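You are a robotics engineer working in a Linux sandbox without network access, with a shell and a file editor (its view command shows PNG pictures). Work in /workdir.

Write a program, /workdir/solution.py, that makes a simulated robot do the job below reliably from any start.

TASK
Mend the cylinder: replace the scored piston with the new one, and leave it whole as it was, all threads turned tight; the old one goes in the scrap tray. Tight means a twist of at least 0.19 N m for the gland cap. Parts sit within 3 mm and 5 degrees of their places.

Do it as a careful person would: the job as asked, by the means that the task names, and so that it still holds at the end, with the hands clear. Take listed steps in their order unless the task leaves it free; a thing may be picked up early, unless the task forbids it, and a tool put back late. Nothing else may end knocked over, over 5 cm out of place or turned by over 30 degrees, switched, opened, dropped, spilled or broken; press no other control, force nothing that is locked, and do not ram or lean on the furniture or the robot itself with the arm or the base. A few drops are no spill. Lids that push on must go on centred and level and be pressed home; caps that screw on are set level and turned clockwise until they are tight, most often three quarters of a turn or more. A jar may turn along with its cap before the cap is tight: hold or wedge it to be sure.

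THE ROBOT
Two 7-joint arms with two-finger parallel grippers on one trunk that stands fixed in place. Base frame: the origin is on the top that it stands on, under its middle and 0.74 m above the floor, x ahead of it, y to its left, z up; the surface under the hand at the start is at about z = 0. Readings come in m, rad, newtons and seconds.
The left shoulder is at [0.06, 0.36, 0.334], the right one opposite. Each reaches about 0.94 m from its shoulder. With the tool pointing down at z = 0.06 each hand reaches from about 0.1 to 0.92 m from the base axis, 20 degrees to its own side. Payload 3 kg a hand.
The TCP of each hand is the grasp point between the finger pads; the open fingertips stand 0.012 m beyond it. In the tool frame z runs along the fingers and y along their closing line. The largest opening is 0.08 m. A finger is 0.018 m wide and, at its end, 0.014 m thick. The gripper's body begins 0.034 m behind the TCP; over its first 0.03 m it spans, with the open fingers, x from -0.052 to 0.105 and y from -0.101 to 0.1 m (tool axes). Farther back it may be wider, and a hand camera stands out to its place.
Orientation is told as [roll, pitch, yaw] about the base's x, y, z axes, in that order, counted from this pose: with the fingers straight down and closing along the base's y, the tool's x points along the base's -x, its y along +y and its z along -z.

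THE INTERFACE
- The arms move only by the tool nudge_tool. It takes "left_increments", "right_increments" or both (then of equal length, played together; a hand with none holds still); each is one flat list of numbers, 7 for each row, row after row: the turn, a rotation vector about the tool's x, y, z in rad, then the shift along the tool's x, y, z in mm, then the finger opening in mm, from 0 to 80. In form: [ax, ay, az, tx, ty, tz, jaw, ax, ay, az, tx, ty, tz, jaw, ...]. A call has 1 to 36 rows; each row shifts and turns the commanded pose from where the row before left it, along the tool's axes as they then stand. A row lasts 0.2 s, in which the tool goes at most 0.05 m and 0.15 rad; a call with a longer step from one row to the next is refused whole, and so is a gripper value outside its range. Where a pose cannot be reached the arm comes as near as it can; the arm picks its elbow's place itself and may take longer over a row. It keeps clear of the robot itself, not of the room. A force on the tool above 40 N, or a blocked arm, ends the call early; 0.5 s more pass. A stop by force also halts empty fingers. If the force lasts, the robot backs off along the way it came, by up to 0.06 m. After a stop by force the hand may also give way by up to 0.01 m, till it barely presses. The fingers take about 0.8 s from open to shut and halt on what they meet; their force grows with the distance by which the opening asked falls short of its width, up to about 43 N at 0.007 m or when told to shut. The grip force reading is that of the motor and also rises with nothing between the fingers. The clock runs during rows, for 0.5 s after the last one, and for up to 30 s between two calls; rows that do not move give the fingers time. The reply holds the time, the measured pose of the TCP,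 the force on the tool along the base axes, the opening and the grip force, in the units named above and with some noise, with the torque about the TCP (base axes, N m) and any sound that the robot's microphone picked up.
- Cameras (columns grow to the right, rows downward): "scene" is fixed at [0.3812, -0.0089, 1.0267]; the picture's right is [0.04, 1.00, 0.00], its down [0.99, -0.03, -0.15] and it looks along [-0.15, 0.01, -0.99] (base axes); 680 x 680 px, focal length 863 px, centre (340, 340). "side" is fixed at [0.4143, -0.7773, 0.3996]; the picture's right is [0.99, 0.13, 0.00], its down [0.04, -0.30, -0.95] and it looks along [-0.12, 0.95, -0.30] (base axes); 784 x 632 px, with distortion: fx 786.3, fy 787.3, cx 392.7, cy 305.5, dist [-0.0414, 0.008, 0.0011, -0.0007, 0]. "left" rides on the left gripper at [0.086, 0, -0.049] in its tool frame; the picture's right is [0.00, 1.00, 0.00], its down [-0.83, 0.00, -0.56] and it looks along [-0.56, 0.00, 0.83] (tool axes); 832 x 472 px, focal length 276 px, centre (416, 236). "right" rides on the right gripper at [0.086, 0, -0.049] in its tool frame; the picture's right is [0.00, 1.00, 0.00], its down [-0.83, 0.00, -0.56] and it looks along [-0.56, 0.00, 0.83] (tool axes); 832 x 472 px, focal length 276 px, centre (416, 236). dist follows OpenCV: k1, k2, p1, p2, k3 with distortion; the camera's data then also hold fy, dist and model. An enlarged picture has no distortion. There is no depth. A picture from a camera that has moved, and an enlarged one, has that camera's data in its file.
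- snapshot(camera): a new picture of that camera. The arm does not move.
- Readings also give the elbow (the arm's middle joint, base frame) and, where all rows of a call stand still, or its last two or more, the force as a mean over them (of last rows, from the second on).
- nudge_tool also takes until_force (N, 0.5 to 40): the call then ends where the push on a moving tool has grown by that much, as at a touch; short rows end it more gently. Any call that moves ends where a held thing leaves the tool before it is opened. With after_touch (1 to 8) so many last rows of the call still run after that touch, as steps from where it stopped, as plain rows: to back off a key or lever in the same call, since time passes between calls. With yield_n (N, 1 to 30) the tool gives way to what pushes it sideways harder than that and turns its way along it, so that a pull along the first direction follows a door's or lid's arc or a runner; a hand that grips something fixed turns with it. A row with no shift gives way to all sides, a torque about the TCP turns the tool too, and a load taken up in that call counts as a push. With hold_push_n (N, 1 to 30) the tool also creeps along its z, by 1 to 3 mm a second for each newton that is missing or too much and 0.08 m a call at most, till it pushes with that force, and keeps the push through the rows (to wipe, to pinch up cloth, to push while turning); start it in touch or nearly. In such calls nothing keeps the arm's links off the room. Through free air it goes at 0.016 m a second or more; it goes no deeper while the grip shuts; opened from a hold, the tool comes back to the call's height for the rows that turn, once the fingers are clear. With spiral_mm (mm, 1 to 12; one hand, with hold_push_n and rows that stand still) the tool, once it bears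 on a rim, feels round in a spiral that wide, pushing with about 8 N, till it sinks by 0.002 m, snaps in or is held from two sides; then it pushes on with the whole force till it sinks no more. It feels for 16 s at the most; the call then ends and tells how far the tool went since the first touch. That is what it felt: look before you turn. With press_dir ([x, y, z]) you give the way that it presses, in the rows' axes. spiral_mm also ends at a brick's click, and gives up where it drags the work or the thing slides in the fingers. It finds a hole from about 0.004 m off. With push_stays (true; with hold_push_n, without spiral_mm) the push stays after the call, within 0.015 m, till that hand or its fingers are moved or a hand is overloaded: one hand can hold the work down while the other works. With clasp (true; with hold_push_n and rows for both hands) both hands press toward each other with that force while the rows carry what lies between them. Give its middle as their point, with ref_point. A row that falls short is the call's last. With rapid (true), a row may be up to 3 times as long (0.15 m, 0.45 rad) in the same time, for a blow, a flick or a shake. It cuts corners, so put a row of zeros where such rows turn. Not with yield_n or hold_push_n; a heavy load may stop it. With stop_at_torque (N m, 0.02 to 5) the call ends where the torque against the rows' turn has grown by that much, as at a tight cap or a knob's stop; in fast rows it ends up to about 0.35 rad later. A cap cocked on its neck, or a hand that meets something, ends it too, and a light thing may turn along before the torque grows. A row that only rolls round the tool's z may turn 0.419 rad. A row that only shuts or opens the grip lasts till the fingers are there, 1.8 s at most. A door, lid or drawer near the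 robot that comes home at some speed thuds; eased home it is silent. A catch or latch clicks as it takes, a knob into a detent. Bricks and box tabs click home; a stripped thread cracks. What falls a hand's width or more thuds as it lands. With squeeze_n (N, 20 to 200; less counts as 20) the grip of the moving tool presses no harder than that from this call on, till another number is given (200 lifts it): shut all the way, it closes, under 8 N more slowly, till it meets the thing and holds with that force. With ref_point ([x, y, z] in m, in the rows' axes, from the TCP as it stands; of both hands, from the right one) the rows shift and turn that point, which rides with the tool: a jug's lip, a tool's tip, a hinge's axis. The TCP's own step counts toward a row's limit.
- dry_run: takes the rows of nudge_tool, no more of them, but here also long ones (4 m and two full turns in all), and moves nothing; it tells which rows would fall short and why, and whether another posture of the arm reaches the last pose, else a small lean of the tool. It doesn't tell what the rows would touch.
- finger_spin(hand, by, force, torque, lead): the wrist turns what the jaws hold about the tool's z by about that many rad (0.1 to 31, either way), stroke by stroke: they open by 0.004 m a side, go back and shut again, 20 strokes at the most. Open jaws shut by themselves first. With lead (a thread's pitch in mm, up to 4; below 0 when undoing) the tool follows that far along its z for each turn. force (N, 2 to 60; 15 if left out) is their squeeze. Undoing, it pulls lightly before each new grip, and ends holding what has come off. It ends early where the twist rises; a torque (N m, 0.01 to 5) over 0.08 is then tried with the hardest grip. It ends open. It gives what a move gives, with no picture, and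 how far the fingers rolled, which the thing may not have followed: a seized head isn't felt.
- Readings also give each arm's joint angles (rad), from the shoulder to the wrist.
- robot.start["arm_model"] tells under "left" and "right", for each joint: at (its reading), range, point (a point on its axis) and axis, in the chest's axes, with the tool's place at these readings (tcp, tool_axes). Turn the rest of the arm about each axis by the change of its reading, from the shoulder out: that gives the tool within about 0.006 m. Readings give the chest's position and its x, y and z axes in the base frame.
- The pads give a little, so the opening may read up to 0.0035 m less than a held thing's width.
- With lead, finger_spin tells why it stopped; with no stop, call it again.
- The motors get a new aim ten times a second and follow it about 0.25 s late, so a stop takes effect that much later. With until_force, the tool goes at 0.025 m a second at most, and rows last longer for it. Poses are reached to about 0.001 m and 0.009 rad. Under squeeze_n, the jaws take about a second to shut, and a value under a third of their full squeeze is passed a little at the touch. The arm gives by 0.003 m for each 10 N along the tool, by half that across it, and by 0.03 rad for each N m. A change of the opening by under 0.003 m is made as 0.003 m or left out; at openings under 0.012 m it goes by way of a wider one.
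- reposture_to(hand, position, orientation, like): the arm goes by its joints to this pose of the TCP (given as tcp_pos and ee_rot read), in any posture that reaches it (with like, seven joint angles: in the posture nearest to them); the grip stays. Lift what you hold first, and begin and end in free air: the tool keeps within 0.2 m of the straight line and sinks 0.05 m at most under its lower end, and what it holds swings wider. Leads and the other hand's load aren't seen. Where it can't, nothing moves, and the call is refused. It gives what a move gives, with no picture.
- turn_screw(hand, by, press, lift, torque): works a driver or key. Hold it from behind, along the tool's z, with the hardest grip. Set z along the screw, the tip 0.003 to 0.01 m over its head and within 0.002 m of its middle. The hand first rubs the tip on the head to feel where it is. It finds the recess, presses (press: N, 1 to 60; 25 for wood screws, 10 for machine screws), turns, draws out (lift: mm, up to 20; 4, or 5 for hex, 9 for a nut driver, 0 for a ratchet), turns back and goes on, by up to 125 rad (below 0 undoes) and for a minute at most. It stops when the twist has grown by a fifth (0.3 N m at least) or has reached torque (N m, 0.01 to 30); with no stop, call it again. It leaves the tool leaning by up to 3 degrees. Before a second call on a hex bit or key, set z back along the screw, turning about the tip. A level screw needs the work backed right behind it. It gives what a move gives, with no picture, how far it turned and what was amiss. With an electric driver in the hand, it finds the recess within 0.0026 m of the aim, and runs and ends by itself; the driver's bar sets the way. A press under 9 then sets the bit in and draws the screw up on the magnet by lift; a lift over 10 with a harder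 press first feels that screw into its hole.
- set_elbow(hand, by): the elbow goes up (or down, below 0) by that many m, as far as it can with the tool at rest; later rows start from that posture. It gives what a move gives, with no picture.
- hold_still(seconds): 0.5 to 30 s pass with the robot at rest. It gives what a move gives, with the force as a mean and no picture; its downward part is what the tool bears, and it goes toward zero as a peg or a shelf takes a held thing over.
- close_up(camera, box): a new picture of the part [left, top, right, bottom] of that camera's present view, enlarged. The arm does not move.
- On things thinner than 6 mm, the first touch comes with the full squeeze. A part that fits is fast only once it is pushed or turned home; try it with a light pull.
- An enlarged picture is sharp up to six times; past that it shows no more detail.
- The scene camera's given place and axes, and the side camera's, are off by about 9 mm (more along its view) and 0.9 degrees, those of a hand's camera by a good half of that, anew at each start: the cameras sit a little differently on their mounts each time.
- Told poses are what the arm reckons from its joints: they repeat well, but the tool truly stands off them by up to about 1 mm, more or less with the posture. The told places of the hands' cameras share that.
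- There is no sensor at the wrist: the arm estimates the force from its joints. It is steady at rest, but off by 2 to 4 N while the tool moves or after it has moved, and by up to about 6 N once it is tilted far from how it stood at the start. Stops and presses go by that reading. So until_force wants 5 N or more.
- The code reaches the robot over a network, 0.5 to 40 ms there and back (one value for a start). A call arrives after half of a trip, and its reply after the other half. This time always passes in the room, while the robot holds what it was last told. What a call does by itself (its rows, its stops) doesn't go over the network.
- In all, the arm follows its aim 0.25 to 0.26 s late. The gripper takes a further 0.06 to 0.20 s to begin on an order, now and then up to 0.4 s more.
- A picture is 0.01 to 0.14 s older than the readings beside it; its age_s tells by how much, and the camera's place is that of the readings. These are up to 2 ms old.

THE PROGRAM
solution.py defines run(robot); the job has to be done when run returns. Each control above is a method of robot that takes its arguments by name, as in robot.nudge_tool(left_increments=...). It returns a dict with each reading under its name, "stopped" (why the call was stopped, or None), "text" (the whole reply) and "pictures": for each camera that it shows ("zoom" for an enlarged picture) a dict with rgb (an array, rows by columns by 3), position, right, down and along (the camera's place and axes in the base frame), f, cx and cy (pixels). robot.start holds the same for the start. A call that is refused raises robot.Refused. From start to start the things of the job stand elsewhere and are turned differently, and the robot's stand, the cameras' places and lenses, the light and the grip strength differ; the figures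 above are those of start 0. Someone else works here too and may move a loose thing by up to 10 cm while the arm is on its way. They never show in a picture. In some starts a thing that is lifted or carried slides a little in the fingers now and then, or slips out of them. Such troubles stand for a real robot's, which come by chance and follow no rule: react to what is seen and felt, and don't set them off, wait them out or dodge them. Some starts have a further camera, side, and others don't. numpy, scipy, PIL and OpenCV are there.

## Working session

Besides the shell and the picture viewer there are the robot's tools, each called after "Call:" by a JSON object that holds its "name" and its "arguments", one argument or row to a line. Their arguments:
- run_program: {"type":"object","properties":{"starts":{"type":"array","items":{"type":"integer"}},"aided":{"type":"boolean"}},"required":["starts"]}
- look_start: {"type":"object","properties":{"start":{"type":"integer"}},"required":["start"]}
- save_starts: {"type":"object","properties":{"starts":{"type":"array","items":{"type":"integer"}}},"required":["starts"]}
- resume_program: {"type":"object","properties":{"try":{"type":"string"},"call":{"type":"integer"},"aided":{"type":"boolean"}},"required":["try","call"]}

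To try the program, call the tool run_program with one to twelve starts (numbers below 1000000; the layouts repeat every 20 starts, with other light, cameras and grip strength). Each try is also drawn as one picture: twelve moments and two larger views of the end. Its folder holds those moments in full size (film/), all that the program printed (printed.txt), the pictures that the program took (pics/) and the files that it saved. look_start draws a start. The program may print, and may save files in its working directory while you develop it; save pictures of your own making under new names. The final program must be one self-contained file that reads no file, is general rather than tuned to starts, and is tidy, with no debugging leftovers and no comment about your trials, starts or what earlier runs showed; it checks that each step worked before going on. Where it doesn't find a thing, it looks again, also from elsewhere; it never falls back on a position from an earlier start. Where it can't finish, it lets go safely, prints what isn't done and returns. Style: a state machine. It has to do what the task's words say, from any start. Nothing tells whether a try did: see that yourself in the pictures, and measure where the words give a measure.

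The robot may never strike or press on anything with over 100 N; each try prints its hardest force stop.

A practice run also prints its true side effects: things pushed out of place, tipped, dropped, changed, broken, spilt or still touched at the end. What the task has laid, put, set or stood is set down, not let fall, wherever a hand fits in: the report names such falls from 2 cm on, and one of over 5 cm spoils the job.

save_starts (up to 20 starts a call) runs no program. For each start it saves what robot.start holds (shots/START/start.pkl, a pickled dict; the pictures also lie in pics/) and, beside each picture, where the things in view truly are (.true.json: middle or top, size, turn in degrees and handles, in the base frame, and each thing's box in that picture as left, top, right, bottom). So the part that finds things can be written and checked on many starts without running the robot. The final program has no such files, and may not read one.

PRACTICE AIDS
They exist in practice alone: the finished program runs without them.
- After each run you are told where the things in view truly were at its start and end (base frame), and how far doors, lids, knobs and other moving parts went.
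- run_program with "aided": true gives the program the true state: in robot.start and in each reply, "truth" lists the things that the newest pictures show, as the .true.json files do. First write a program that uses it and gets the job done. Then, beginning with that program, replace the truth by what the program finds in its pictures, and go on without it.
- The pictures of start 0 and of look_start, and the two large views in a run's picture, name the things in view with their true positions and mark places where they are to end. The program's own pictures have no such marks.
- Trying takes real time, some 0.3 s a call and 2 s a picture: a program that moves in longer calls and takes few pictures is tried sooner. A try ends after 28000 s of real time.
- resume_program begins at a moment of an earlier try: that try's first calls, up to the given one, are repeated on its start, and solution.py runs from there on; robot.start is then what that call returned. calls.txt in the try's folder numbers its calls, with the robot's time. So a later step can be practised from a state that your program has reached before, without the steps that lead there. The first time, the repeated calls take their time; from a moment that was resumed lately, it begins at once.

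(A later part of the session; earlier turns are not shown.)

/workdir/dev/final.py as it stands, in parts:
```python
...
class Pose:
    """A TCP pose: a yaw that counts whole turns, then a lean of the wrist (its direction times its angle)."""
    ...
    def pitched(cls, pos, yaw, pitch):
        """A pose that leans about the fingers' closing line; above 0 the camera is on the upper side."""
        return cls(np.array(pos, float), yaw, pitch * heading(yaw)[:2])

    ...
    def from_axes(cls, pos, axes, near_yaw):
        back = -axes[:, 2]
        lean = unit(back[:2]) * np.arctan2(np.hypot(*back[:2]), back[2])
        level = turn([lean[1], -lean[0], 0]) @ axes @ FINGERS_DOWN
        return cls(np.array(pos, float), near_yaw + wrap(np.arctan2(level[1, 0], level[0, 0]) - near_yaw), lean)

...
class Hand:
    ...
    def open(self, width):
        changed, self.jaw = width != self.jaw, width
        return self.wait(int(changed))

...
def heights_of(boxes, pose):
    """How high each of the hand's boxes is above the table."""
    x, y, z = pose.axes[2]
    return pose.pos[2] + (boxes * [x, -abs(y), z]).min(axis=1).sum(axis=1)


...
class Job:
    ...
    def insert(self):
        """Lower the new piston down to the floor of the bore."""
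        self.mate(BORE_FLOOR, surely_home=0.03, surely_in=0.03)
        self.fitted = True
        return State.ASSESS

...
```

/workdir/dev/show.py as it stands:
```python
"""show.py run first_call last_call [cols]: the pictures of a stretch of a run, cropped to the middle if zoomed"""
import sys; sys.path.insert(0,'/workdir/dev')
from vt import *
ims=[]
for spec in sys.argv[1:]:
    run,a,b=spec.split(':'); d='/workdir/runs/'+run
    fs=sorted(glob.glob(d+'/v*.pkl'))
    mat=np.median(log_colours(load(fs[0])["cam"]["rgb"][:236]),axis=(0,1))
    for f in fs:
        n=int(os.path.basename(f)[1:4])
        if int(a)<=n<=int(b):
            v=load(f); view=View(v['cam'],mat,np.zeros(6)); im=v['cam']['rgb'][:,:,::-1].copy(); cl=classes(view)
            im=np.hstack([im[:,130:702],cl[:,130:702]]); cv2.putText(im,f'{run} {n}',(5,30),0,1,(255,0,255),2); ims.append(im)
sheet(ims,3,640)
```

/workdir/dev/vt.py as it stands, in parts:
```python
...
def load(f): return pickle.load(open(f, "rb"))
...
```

```bash
cd /workdir && grep -E "^(42[5-9]|43[0-9]|440|46[2-8]) l" runs/015_start18/log.txt | cut -c1-150; grep -n "fell short" -B8 runs/015_start9/log.txt | cut -c1-170; grep -v dry_run runs/015_start9/log.txt | awk '/^186 /{p=1} p' | head -48 | cut -c1-140 | grep -v "cap_on\|snapshot"
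```

```text
426 l   t 422.4 [0.3076, -0.1603, 0.0695] [0.0, 0.704, -3.12] F [-1.9, -0.9, 0.9] Tz 0.22 op 0.0798 0.1 q7 -0.801  
429 l   t 423.6 [0.3077, -0.1602, 0.0697] [0.0, 0.704, -3.12] F [-1.8, -0.8, 0.8] Tz 0.23 op 0.0798 0.1 q7 -0.801  
430 l   t 424.7 [0.3077, -0.1601, 0.0695] [0.0, 0.704, -3.12] F [-1.8, -0.8, 1.2] Tz 0.12 op 0.0302 0.0 q7 -0.801  
431 l  {'until_force': 7.0} t 428.8 [0.3072, -0.1601, 0.0169] [0.0, 0.704, -3.12] F [-1.0, 0.2, 3.1] Tz 0.0 op 0.0302 0.1 q7 -0.702  
432 l  {'squeeze_n': 200} t 429.9 [0.3072, -0.1601, 0.017] [0.0, 0.704, -3.12] F [-0.9, 0.1, 3.1] Tz 0.0 op 0.0132 35.8 q7 -0.7  
433 l   t 432.1 [0.3073, -0.1593, 0.1523] [0.0, 0.702, -3.12] F [-0.3, -1.3, -0.2] Tz 0.0 op 0.0132 35.7 q7 -0.976  
436 l   t 444.0 [0.3315, -0.1598, 0.213] [0.01, -1.049, -0.015] F [-2.2, -1.1, 0.2] Tz 0.16 op 0.0132 35.9 q7 1.993  
437 l   t 444.7 [0.3314, -0.1599, 0.2131] [0.01, -1.047, -0.016] F [-2.2, -1.1, 0.2] Tz 0.15 op 0.0132 36.1 q7 1.993  
438 l   t 445.4 [0.3317, -0.1597, 0.2131] [0.002, -1.051, -0.002] F [-2.0, -1.2, 1.0] Tz 0.05 op 0.0132 35.7 q7 1.998  
439 l   t 446.2 [0.3315, -0.16, 0.214] [0.0, -1.051, -0.002] F [-1.8, -1.1, 0.8] Tz 0.08 op 0.0132 36.2 q7 1.997  
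440 l   t 449.3 [0.3006, -0.03, 0.3604] [-0.001, 0.18, -0.006] F [-0.9, -0.5, -1.9] Tz -0.07 op 0.0132 36.0 q7 0.483  
462 l   t 462.1 [0.2272, -0.0847, 0.2234] [-0.325, -0.963, 2.368] F [0.2, 2.0, -3.5] Tz -0.13 op 0.0132 36.0 q7 -3.115  
463 l   t 463.4 [0.2234, -0.0875, 0.2135] [-0.003, -1.049, 1.967] F [0.3, 1.5, -2.5] Tz -0.18 op 0.0132 36.0 q7 -3.316  
464 l   t 464.6 [0.2234, -0.0877, 0.124] [-0.003, -1.049, 1.967] F [0.7, 0.6, -2.3] Tz -0.21 op 0.0132 36.3 q7 -3.337  
465 l  {'until_force': 6} t 468.3 [0.2235, -0.0876, 0.0812] [-0.005, -1.049, 1.969] F [0.6, 1.3, -0.5] Tz 0.07 op 0.0132 36.0 q7 -3.341 stopped in row
466 l   t 471.2 [0.223, -0.0871, 0.2103] [-0.005, -1.047, 1.969] F [1.4, 1.8, -0.6] Tz -0.15 op 0.0302 0.0 q7 -3.306  
467 l   t 479.6 [0.2941, -0.0341, 0.3489] [0.007, 0.208, -0.336] F [-2.6, 0.3, -0.3] Tz -0.03 op 0.0798 0.0 q7 0.122  
468 l   t 480.9 [0.2997, -0.0299, 0.3596] [-0.002, 0.178, -0.002] F [-1.7, -0.2, -0.7] Tz 0.03 op 0.0798 0.1 q7 0.379  
317-    fit_level gland cap foot [0.4761 0.4064 0.027 ] axis [-1. -0.  0.] tilt 90 score 0.86 centre [0.4621 0.4063 0.0271]
318-202 l   t 269.9 [0.4614, 0.4056, 0.0795] [0.0, -0.452, -0.004] F [-0.7, 0.5, -1.2] Tz 0.2 op 0.08 0.0 q7 0.361  
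319-203 snapshot {'camera': 'left'}
320-204 close_up {'camera': 'left', 'box': [314, 146, 518, 350]}
321-    fit_level gland cap foot [0.4759 0.4064 0.027 ] axis [-1.   -0.01  0.  ] tilt 90 score 0.86 centre [0.4619 0.4063 0.0271]
322-205 l   t 271.1 [0.4614, 0.4057, 0.0794] [0.0, -0.452, 0.005] F [0.0, 0.3, -0.9] Tz 0.26 op 0.08 0.1 q7 0.363  
323-206 l   t 272.1 [0.4614, 0.4057, 0.0794] [0.0, -0.452, 0.005] F [0.2, 0.5, -0.9] Tz 0.25 op 0.0698 0.1 q7 0.363  
324-207 l  {'until_force': 7.0} t 275.2 [0.4616, 0.4063, 0.0457] [0.0, -0.441, 0.003] F [0.0, 1.6, 0.2] Tz 0.04 op 0.0698 0.0 q7 -0.145  
325:   XXX Trouble('the arm fell short')
186 l  {'until_force': 6} t 248.7 [0.4627, 0.3994, 0.0337] [0.002, 0.965, 0.002] F [1.5, -1.8, 2.9] Tz -0.17 op 0.0538 42.2 q7 -0.103 stoppe
187 l   t 251.8 [0.462, 0.3997, 0.159] [0.002, 0.963, 0.002] F [0.5, -1.0, 3.8] Tz -0.31 op 0.0698 0.0 q7 -0.094  
   !!! gland cap world [0.458 0.4   0.028] -> [0.462 0.406 0.027] rel [-0.002  0.001  0.007] -> [-0.108  0.006  0.075] tilt 90 yaw 89.0
== assess wanted gland cap cpu 24.3
188 l   t 255.5 [0.3001, -0.0307, 0.3601] [0.002, 0.181, 0.003] F [0.8, -0.4, -0.2] Tz -0.12 op 0.08 0.1 q7 0.831  
190 close_up {'camera': 'left', 'box': [358, 172, 444, 258]}
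191 close_up {'camera': 'left', 'box': [638, 232, 718, 312]}
    fit_level gland cap foot [ 0.4686  0.4207 -0.    ] axis [0. 0. 1.] tilt 0 score 0.37 centre [0.4686 0.4207 0.014 ]
    fit_fallen gland cap foot [0.4697 0.4017 0.0317] axis [-1.    0.02 -0.01] tilt 91 score 0.94 centre [0.4557 0.402  0.0316]
193 l   t 259.5 [0.3599, -0.2013, 0.3394] [0.0, 0.448, -0.004] F [0.8, -1.6, 2.3] Tz -0.22 op 0.08 0.1 q7 1.005  
195 close_up {'camera': 'left', 'box': [503, 183, 587, 267]}
196 close_up {'camera': 'left', 'box': [752, 264, 832, 344]}
    fit_level gland cap foot [0.4612 0.4261 0.    ] axis [0. 0. 1.] tilt 0 score 0.28 centre [0.4612 0.4261 0.014 ]
    fit_fallen gland cap foot [ 0.4683  0.4711 -0.0184] axis [ 1.    0.02 -0.08] tilt 95 score 0.88 centre [ 0.4822  0.4714 -0.0196]
    fit_jointly gland cap foot [0.4712 0.4047 0.027 ] axis [-1.    0.02  0.  ] tilt 90 score 0.83 centre [0.4572 0.4051 0.0271]
== take wanted gland cap cpu 30.9
    choose  cost 4.29 pos [0.4562 0.4051 0.0271] yaw -0.02 pitch -0.45 grip (0.015, 0.054) then None 
199 l   t 268.6 [0.4568, 0.4049, 0.0794] [0.0, -0.45, -0.027] F [-0.7, 1.0, -1.0] Tz 0.14 op 0.08 0.0 q7 0.346  
201 close_up {'camera': 'left', 'box': [312, 145, 518, 351]}
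    fit_level gland cap foot [0.4761 0.4064 0.027 ] axis [-1. -0.  0.] tilt 90 score 0.86 centre [0.4621 0.4063 0.0271]
202 l   t 269.9 [0.4614, 0.4056, 0.0795] [0.0, -0.452, -0.004] F [-0.7, 0.5, -1.2] Tz 0.2 op 0.08 0.0 q7 0.361  
204 close_up {'camera': 'left', 'box': [314, 146, 518, 350]}
    fit_level gland cap foot [0.4759 0.4064 0.027 ] axis [-1.   -0.01  0.  ] tilt 90 score 0.86 centre [0.4619 0.4063 0.0271]
205 l   t 271.1 [0.4614, 0.4057, 0.0794] [0.0, -0.452, 0.005] F [0.0, 0.3, -0.9] Tz 0.26 op 0.08 0.1 q7 0.363  
206 l   t 272.1 [0.4614, 0.4057, 0.0794] [0.0, -0.452, 0.005] F [0.2, 0.5, -0.9] Tz 0.25 op 0.0698 0.1 q7 0.363  
207 l  {'until_force': 7.0} t 275.2 [0.4616, 0.4063, 0.0457] [0.0, -0.441, 0.003] F [0.0, 1.6, 0.2] Tz 0.04 op 0.0698 0.0 q7 -0.145  
   XXX Trouble('the arm fell short')
== recover wanted gland cap cpu 31.7
208 l   t 275.9 [0.4616, 0.4062, 0.0457] [0.0, -0.441, 0.003] F [-0.1, 1.6, 0.1] Tz 0.03 op 0.0698 0.1 q7 -0.145  
209 l   t 277.6 [0.4611, 0.4069, 0.1502] [0.003, -0.442, 0.005] F [0.2, -0.3, 0.0] Tz 0.12 op 0.0698 0.0 q7 0.419  
== assess wanted gland cap cpu 31.7
210 l   t 282.1 [0.3004, -0.0301, 0.3604] [0.0, 0.176, 0.003] F [-0.7, -0.8, 1.4] Tz -0.03 op 0.08 0.1 q7 0.923  
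212 close_up {'camera': 'left', 'box': [358, 170, 444, 256]}
213 close_up {'camera': 'left', 'box': [640, 233, 720, 313]}
    fit_level gland cap foot [0.4683 0.42   0.    ] axis [0. 0. 1.] tilt 0 score 0.37 centre [0.4683 0.42   0.014 ]
    fit_fallen gland cap foot [0.4471 0.4014 0.0319] axis [ 1.   -0.02  0.02] tilt 89 score 0.92 centre [0.4611 0.401  0.0322]
215 l   t 286.2 [0.3606, -0.2001, 0.3393] [-0.004, 0.45, -0.003] F [-0.3, -1.0, 1.7] Tz -0.13 op 0.08 0.1 q7 0.888  
217 close_up {'camera': 'left', 'box': [503, 183, 587, 267]}
```

```bash
cd /workdir && grep -n -A3 "^43[4-7] " runs/015_start18/log.txt | cut -c1-400; python3 - <<'EOF'
import sys; sys.path.insert(0,'/workdir/dev')
from vt import *
ax=Rotation.from_euler("xyz",[0.01,-1.047,-0.016]).as_matrix()@FINGERS_DOWN
p=Pose.from_axes([0.3314,-0.1599,0.2131],ax,0.9); print(p, p.gap(Pose.pitched([0.332,-0.16,0.2136],0,-1.05)))
for z in (0.0786,):
    q=Pose.pitched([0.332,-0.16,z],0,-1.05); print(heights_of(OPEN_HAND,q))
st=pickle.load(open('/workdir/shots/18/start.pkl','rb')); m=st['arm_model']['left']; print(m['range'],m['axis'],m['at'])
EOF
python3 dev/show.py 015_start9:191:191 015_start9:196:196 015_start9:201:201 015_start9:213:213 015_start9:218:218 015_start9:222:232
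```

```text
845:434 dry_run left hand would fall short: row 6, 7, 8 (row 6: the arm is stretched; short by 0.003 m and 0.122 rad; no clear posture reaches the last pose from here
846:435 dry_run every row is in reach
847-    choose  cost 4.01 pos [ 0.332  -0.16    0.0786] yaw 0.00 pitch -1.05 grip (0.08, 0.014) then None 
848:436 l   t 444.0 [0.3315, -0.1598, 0.213] [0.01, -1.049, -0.015] F [-2.2, -1.1, 0.2] Tz 0.16 op 0.0132 35.9 q7 1.993  
849-   !!! new piston world [ 0.341 -0.159  0.149] -> [ 0.341 -0.16   0.181] rel [0.024 0.    0.024] -> [ 0.023 -0.     0.024] tilt 2 yaw -23.0
850:437 l   t 444.7 [0.3314, -0.1599, 0.2131] [0.01, -1.047, -0.016] F [-2.2, -1.1, 0.2] Tz 0.15 op 0.0132 36.1 q7 1.993  
851-   XXX Trouble('the arm fell short')
852-== recover wanted new piston cpu 126.0
853-438 l   t 445.4 [0.3317, -0.1597, 0.2131] [0.002, -1.051, -0.002] F [-2.0, -1.2, 1.0] Tz 0.05 op 0.0132 35.7 q7 1.998  
Pose(pos=array([ 0.3314, -0.1599,  0.2131]), yaw=np.float64(-0.010227782165810217), lean=array([-1.047 ,  0.0047])) (np.float64(0.0007874007874012177), np.float64(0.015760924741419907))
[0.0648 0.0742 0.0652 0.0036 0.0726 0.0678]
[[-2.86234, 2.86234], [-1.72788, 1.72788], [-2.86234, 2.86234], [0.10472, 3.03687], [-2.86234, 2.86234], [-0.57596, 3.12414], [-3.64774, 2.07694]] [[0.0, 0.0, -1.0], [0.0931, 0.9957, 0.0], [0.3485, -0.0326, -0.9367], [0.1457, 0.9891, 0.0198], [-0.8283, 0.1111, 0.5491], [0.1327, 0.9912, -0.0002], [0.0002, 0.0002, 1.0]] [0.0932, -0.35762, 0.05672, 2.50926, 0.02409, 0.98978, 0.13247]
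```

View /workdir/pics/m.png

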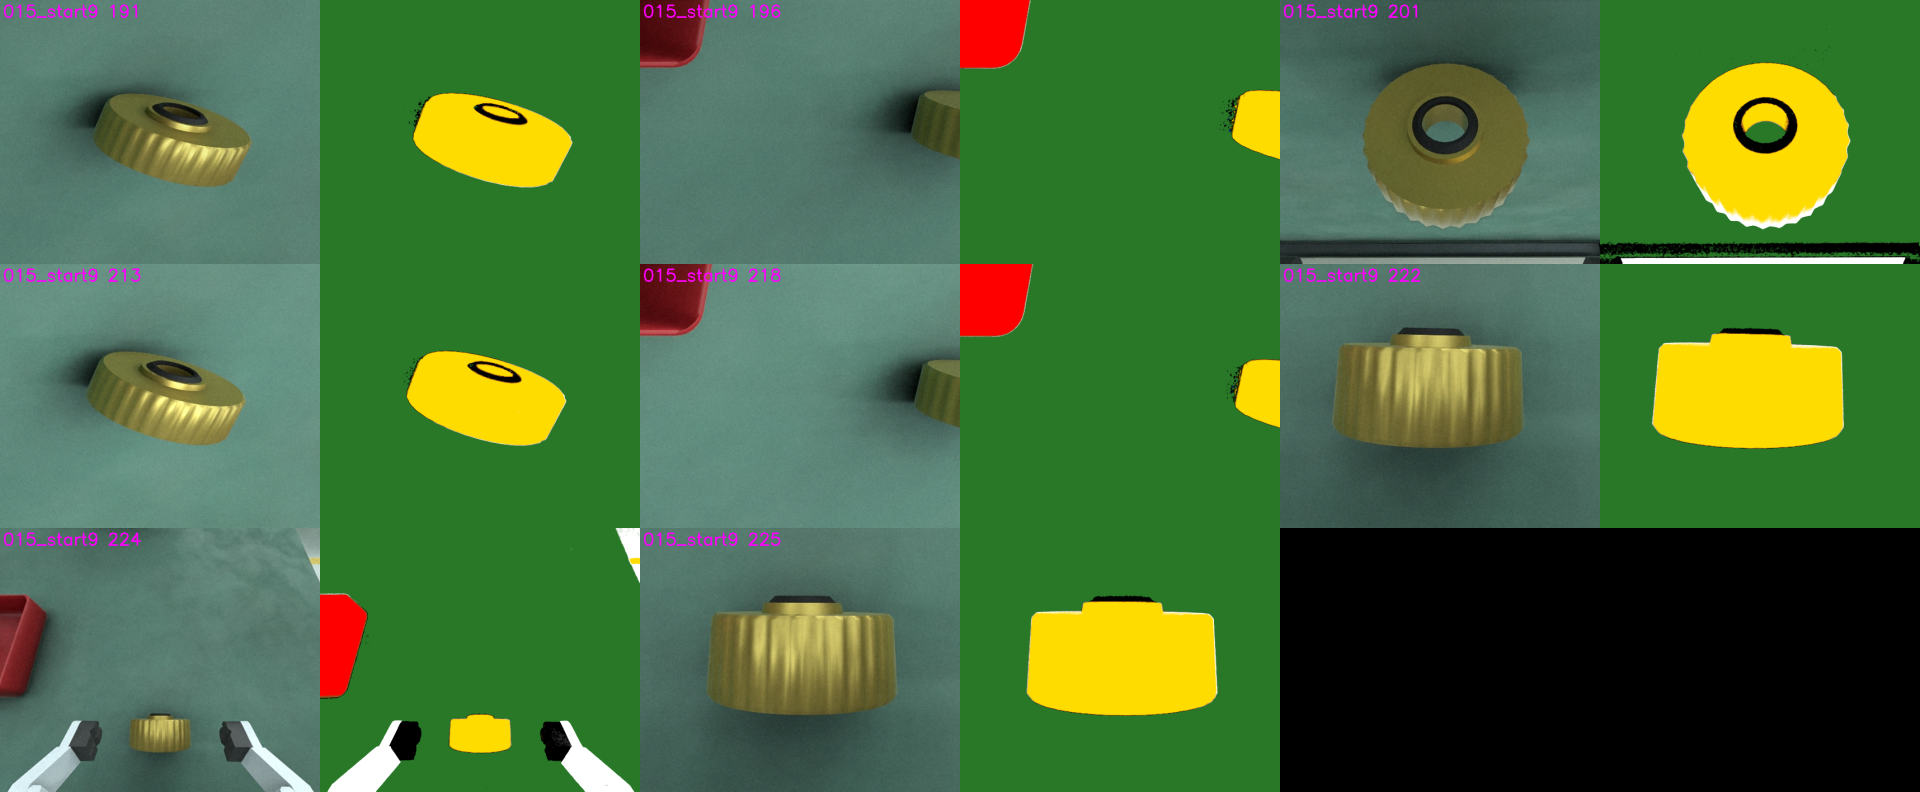

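```bash
cd /workdir && ls -la . dev && cat build.sh && wc -l dev/p*.py
```

```text
.:
total 36
drwxr-xr-x  7 agent agent 4096 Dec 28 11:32 .
drwxr-xr-x 22 root  root  4096 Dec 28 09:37 ..
-rwxr-xr-x  1 agent agent  392 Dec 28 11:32 build.sh
drwxr-xr-x  4 agent agent 4096 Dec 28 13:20 dev
drwxr-xr-x  2 agent agent 4096 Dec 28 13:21 pics
drwxr-xr-x 56 agent agent 4096 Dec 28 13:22 runs
drwxr-xr-x 22 agent agent 4096 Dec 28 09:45 shots
-rw-r--r--  1 agent agent  544 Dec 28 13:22 solution.py
drwxr-xr-x  3 agent agent 4096 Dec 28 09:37 start0

dev:
total 284
drwxr-xr-x 4 agent agent  4096 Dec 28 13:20 .
drwxr-xr-x 7 agent agent  4096 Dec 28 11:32 ..
-rw-r--r-- 1 agent agent  2062 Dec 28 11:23 cal.pkl
-rw-r--r-- 1 agent agent  1520 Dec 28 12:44 chaos.py
-rw-r--r-- 1 agent agent  1285 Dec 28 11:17 chroma.py
-rw-r--r-- 1 agent agent  2569 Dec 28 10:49 dbg.py
-rw-r--r-- 1 agent agent  1749 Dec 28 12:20 dbgrun.py
-rw-r--r-- 1 agent agent   903 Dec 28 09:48 e1.py
-rw-r--r-- 1 agent agent   450 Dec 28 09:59 e2.py
-rw-r--r-- 1 agent agent  1673 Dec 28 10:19 e3.py
-rw-r--r-- 1 agent agent  3600 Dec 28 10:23 e4.py
-rw-r--r-- 1 agent agent  5629 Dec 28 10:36 e5.py
-rw-r--r-- 1 agent agent  6019 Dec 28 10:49 e6.py
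-rw-r--r-- 1 agent agent  1204 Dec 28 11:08 e7.py
-rw-r--r-- 1 agent agent  1266 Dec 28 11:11 e8.py
-rw-r--r-- 1 agent agent 60250 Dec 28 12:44 final.py
-rwxr-xr-x 1 agent agent   292 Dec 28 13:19 lg.sh
-rw-r--r-- 1 agent agent  2976 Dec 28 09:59 lib0.py
-rw-r--r-- 1 agent agent  4316 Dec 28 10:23 lib1.py
-rw-r--r-- 1 agent agent  5694 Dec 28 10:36 lib2.py
-rw-r--r-- 1 agent agent  2665 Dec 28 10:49 mock.py
-rw-r--r-- 1 agent agent   648 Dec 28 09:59 mont.py
-rw-r--r-- 1 agent agent  1474 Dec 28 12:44 p1_head.py
-rw-r--r-- 1 agent agent  7339 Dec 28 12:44 p2_motion.py
-rw-r--r-- 1 agent agent  2195 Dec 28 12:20 p3_room.py
-rw-r--r-- 1 agent agent  4748 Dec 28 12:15 p4_sight.py
-rw-r--r-- 1 agent agent  6445 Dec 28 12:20 p5_parts.py
-rw-r--r-- 1 agent agent  8598 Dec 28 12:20 p6_things.py
-rw-r--r-- 1 agent agent 29451 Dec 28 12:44 p7_job.py
-rw-r--r-- 1 agent agent   721 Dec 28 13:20 show.py
-rw-r--r-- 1 agent agent   346 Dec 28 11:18 t1.py
-rw-r--r-- 1 agent agent   661 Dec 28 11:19 t2.py
-rw-r--r-- 1 agent agent  1454 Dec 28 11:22 t3.py
-rw-r--r-- 1 agent agent  1969 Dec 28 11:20 t4.py
-rw-r--r-- 1 agent agent  1085 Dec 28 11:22 t5.py
-rw-r--r-- 1 agent agent  1238 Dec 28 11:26 t6.py
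-rw-r--r-- 1 agent agent   618 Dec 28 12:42 tight.py
drwxr-xr-x 2 agent agent  4096 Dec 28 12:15 v1
drwxr-xr-x 2 agent agent  4096 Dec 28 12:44 v2
-rw-r--r-- 1 agent agent   750 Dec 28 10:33 vm.py
-rw-r--r-- 1 agent agent  2959 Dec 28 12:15 vt.py
#!/bin/bash
cd /workdir
cat dev/p1_head.py dev/p2_motion.py dev/p3_room.py dev/p4_sight.py dev/p5_parts.py dev/p6_things.py dev/p7_job.py > dev/final.py
if [ "$1" = dev ]; then cat dev/final.py dev/dbg.py dev/dbgrun.py ${2:+dev/$2} > solution.py; else cp dev/final.py solution.py; fi
python3 -c "import ast;ast.parse(open('solution.py').read())" && python3 -c "import solution" && echo built
   53 dev/p1_head.py
  177 dev/p2_motion.py
   45 dev/p3_room.py
   95 dev/p4_sight.py
  130 dev/p5_parts.py
  176 dev/p6_things.py
  599 dev/p7_job.py
 1275 total
```

```bash
cd /workdir && cat dev/p1*.py dev/p2*.py dev/p3*.py
```

```text
"""Replace the scored piston of a clamped cylinder, with the left arm and its hand camera.

The job is a state machine (class Job). After every step, and after anything that goes wrong, it
looks the table over and picks the next step from what it sees. Lengths are in m and angles in rad.
"""
from contextlib import suppress
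from dataclasses import dataclass, field, replace
from enum import Enum, auto

import cv2
import numpy as np
from scipy.optimize import least_squares, minimize
from scipy.spatial import KDTree
from scipy.spatial.transform import Rotation

UP = np.array([0.0, 0.0, 1.0])


class Trouble(Exception):
    """A step did not work."""


def at(point, z):
    """The point straight above or below `point` at height z."""
    return np.array([point[0], point[1], z])


def apart(first, second):
    """The level distance between points."""
    return np.linalg.norm((first - second)[..., :2], axis=-1)


def unit(vector):
    return vector / max(np.linalg.norm(vector), 1e-12)


def heading(angle):
    return np.array([np.cos(angle), np.sin(angle), 0.0])


def across(axis):
    """Two unit vectors at right angles to an axis and to each other."""
    first = unit(np.cross(axis, [1.0, 0, 0] if abs(axis[0]) < 0.8 else [0, 1.0, 0]))
    return first, np.cross(axis, first)


def turn(vector):
    """The matrix of a rotation vector."""
    return Rotation.from_rotvec(vector).as_matrix()


def wrap(angle):
    return (angle + np.pi) % (2 * np.pi) - np.pi


# ---------------------------------------------------------------- the arms

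FINGERS_DOWN = np.diag([-1.0, 1.0, -1.0])
ROW_SHIFT, ROW_TURN, ROW_ROLL, CALL_ROWS = 0.04, 0.14, 0.4, 36
WIDE_OPEN = 0.08


@dataclass
class Pose:
    """A TCP pose: a yaw that counts whole turns, then a lean of the wrist (its direction times its angle)."""
    pos: np.ndarray
    yaw: float = 0.0
    lean: np.ndarray = field(default_factory=lambda: np.zeros(2))

    @classmethod
    def pitched(cls, pos, yaw, pitch):
        """A pose that leans about the fingers' closing line; above 0 the camera is on the upper side."""
        return cls(np.array(pos, float), yaw, pitch * heading(yaw)[:2])

    @classmethod
    def from_axes(cls, pos, axes, near_yaw):
        back = -axes[:, 2]
        lean = unit(back[:2]) * np.arctan2(np.hypot(*back[:2]), back[2])
        level = turn([lean[1], -lean[0], 0]) @ axes @ FINGERS_DOWN
        return cls(np.array(pos, float), near_yaw + wrap(np.arctan2(level[1, 0], level[0, 0]) - near_yaw), lean)

    @property
    def axes(self):
        return turn([-self.lean[1], self.lean[0], 0]) @ turn(self.yaw * UP) @ FINGERS_DOWN

    @property
    def pitch(self):
        return self.lean @ heading(self.yaw)[:2]

    def height(self, z):
        return replace(self, pos=at(self.pos, z))

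    def shifted(self, shift):
        return replace(self, pos=self.pos + shift)

    def toward(self, other, part):
        return Pose(self.pos + part * (other.pos - self.pos), self.yaw + part * (other.yaw - self.yaw),
                    self.lean + part * (other.lean - self.lean))

    def gap(self, other):
        """The distance and (at most) the angle to another pose."""
        return (np.linalg.norm(other.pos - self.pos),
                abs(other.yaw - self.yaw) + np.linalg.norm(other.lean - self.lean))


def rows_between(start, goal, jaw, shift=ROW_SHIFT, angle=ROW_TURN):
    """The rows of nudge_tool that lead straight from one pose to another."""
    distance, turning = start.gap(goal)
    count = int(np.ceil(max(distance / shift, turning / angle) - 1e-9))
    poses = [start] + [start.toward(goal, (i + 1) / count) for i in range(count)]
    return [[*Rotation.from_matrix(a.axes.T @ b.axes).as_rotvec(), *(a.axes.T @ (b.pos - a.pos) * 1000), jaw * 1000]
            for a, b in zip(poses, poses[1:])]


class Hand:
    """One arm. Moves are queued with to, roll, open, shut and wait, and played by go."""

    def __init__(self, robot, side):
        self.robot, self.side, self.readings = robot, side, robot.start
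        model = robot.start["arm_model"][side]
        self.shoulder = np.array(robot.start["chest position"]) + model["point"][0]
        self.wrist_sign = np.sign(model["axis"][6][2])
        self.wrist_range = np.sort(self.wrist_sign * np.array(model["range"][6]))
        self.queue, self.aim, self.jaw = [], self.pose, WIDE_OPEN

    def read(self, name):
        return self.readings[f"{self.side}_{name}"]

    def bearing(self, pos):
        return np.arctan2(pos[1] - self.shoulder[1], pos[0] - self.shoulder[0])

    @property
    def wrist(self):
        return self.wrist_sign * self.read("joint angles")[6]

    @property
    def pose(self):
        """The measured pose."""
        pos, axes = self.read("tcp_pos"), Rotation.from_euler("xyz", self.read("ee_rot")).as_matrix() @ FINGERS_DOWN
        return Pose.from_axes(pos, axes, self.bearing(pos) + self.wrist)

    def yaw_range(self, pos=None):
        """The yaws that the last joint allows: here by its reading, elsewhere by the arm's bearing."""
        return (self.aim.yaw - self.wrist if pos is None else self.bearing(pos)) + self.wrist_range + [0.33, -0.3]

    def grips(self, width):
        return self.jaw == 0 and abs(self.read("opening") - width) < 0.004

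    def to(self, *goals, shift=ROW_SHIFT):
        for goal in goals:
            self.queue += rows_between(self.aim, goal, self.jaw, shift)
            self.aim = goal
        return self

    def roll(self, yaw, rise=0.0, angle=ROW_ROLL):
        """Turn about the upright tool's z alone; `rise` follows a thread."""
        goal = replace(self.aim.shifted(rise * UP), yaw=yaw)
        self.queue += rows_between(self.aim, goal, self.jaw, angle=angle)
        self.aim = goal
        return self

    def open(self, width):
        changed, self.jaw = width != self.jaw, width
        return self.wait(int(changed))

    def shut(self):
        return self.open(0.0)

    def wait(self, rows=1):
        self.queue += [[0] * 6 + [self.jaw * 1000]] * rows
        return self

    def increments(self, rows):
        return {f"{self.side}_increments": [round(float(number), 6) for row in rows for number in row]}

    def play(self, **options):
        """Play the queue; returns why it was stopped, if it was."""
        rows, self.queue = self.queue, []
        for first in range(0, len(rows), CALL_ROWS):
            self.readings = self.robot.nudge_tool(**self.increments(rows[first:first + CALL_ROWS]), **options)
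            if self.readings["stopped"]:
                return self.readings["stopped"]
        return None

    def check_arrival(self, stopped, slack=0.006):
        distance, angle = self.pose.gap(self.aim)
        if stopped or distance > slack or angle > 0.08:
            raise Trouble(stopped or "the arm fell short")

    def go(self, free=True, slack=0.006, **options):
        """Play the queue to its end. In free air the readings also correct the reckoned aim."""
        self.check_arrival(self.play(**options), slack)
        if free and self.pose.gap(self.aim)[0] > 0.003:
            self.aim = self.pose
        elif free:
            self.aim = replace(self.aim.toward(self.pose, 0.15), pos=self.aim.toward(self.pose, 0.35).pos)

    def feel(self, pos, force=7.0):
        """Go slowly and straight toward a point; returns whether something was touched on the way."""
        start, way = self.aim, unit(pos - self.aim.pos)
        stopped = self.to(replace(start, pos=pos), shift=0.003).play(until_force=force)
        if stopped and "as much as was asked" in stopped:
            self.aim = start.shifted(way * ((self.pose.pos - start.pos) @ way))
            return True
        self.check_arrival(stopped)
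        return False

    def spiral(self, radius):
        """Press down and feel round for the hole."""
        down = [float(x) for x in self.aim.axes.T @ -UP]
        self.wait(9).play(hold_push_n=10, spiral_mm=radius * 1000, press_dir=down)
        self.aim = self.pose

    def screw(self, yaw, rise, angle, torque):
        """Roll till the twist has grown by `torque`; returns whether it has."""
        stopped = self.roll(yaw, rise, angle).play(stop_at_torque=torque)
        if stopped and "torque grew" in stopped:
            self.aim = self.pose
            return True
        self.check_arrival(stopped)
        return False

    def reaches(self, *poses):
        """Whether the arm can go through these poses, clear of the robot itself."""
        rows = [row for start, goal in zip((self.aim,) + poses, poses)
                for row in rows_between(start, goal, self.jaw, shift=0.15, angle=0.6)]
        try:
            return not rows or "every row is in reach" in self.robot.dry_run(**self.increments(rows))["text"]
        except self.robot.Refused:
            return False


# ---------------------------------------------------------------- room for the hand

def hand_boxes(width, jaw):
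    """Corner pairs in the tool frame, for either side of it: the room that the fingertips and the fingers
    sweep when they shut from `jaw` to `width`, then the gripper's body, the camera and the wrist."""
    return np.array([[[-0.009, width / 2, -0.012], [0.009, jaw / 2 + 0.016, 0.012]],
                     [[-0.012, width / 2, -0.034], [0.012, jaw / 2 + 0.03, -0.012]],
                     [[-0.052, -0.103, -0.11], [0.035, 0.103, -0.034]],
                     [[0.03, -0.035, -0.11], [0.106, 0.035, -0.034]],
                     [[-0.07, -0.07, -0.17], [0.07, 0.07, -0.11]],
                     [[-0.11, -0.11, -0.3], [0.11, 0.11, -0.17]]])


OPEN_HAND, FINGERS, BODY = hand_boxes(0, WIDE_OPEN), slice(0, 2), slice(2, None)


def heights_of(boxes, pose):
    """How high each of the hand's boxes is above the table."""
    x, y, z = pose.axes[2]
    return pose.pos[2] + (boxes * [x, -abs(y), z]).min(axis=1).sum(axis=1)


def clearances(boxes, pose, obstacles):
    """The least distance from each of the hand's boxes to the obstacle points."""
    local = (obstacles - pose.pos) @ pose.axes
    local[:, 1] = np.abs(local[:, 1])
    outside = np.maximum(boxes[:, None, 0] - local, local - boxes[:, None, 1]).clip(0)
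    return np.sqrt(np.einsum("ijk,ijk->ij", outside, outside).min(axis=1))


def tube_points(foot, axis, radius, low, high, spacing=0.012):
    """Points all round a cylinder."""
    first, second = across(axis)
    angles = np.linspace(0, 2 * np.pi, max(8, int(2 * np.pi * radius / spacing)), endpoint=False)
    ring = radius * (np.outer(np.cos(angles), first) + np.outer(np.sin(angles), second))
    heights = np.linspace(low, high, 1 + int(np.ceil((high - low) / spacing)))
    return (foot + ring[None] + heights[:, None, None] * axis).reshape(-1, 3)


def sheet_points(corner, first, second, spacing=0.015):
    """Points all over a parallelogram."""
    a, b = (np.linspace(0, 1, 2 + int(np.linalg.norm(edge) / spacing)) for edge in (first, second))
    return (corner + a[:, None, None] * first + b[None, :, None] * second).reshape(-1, 3)
```

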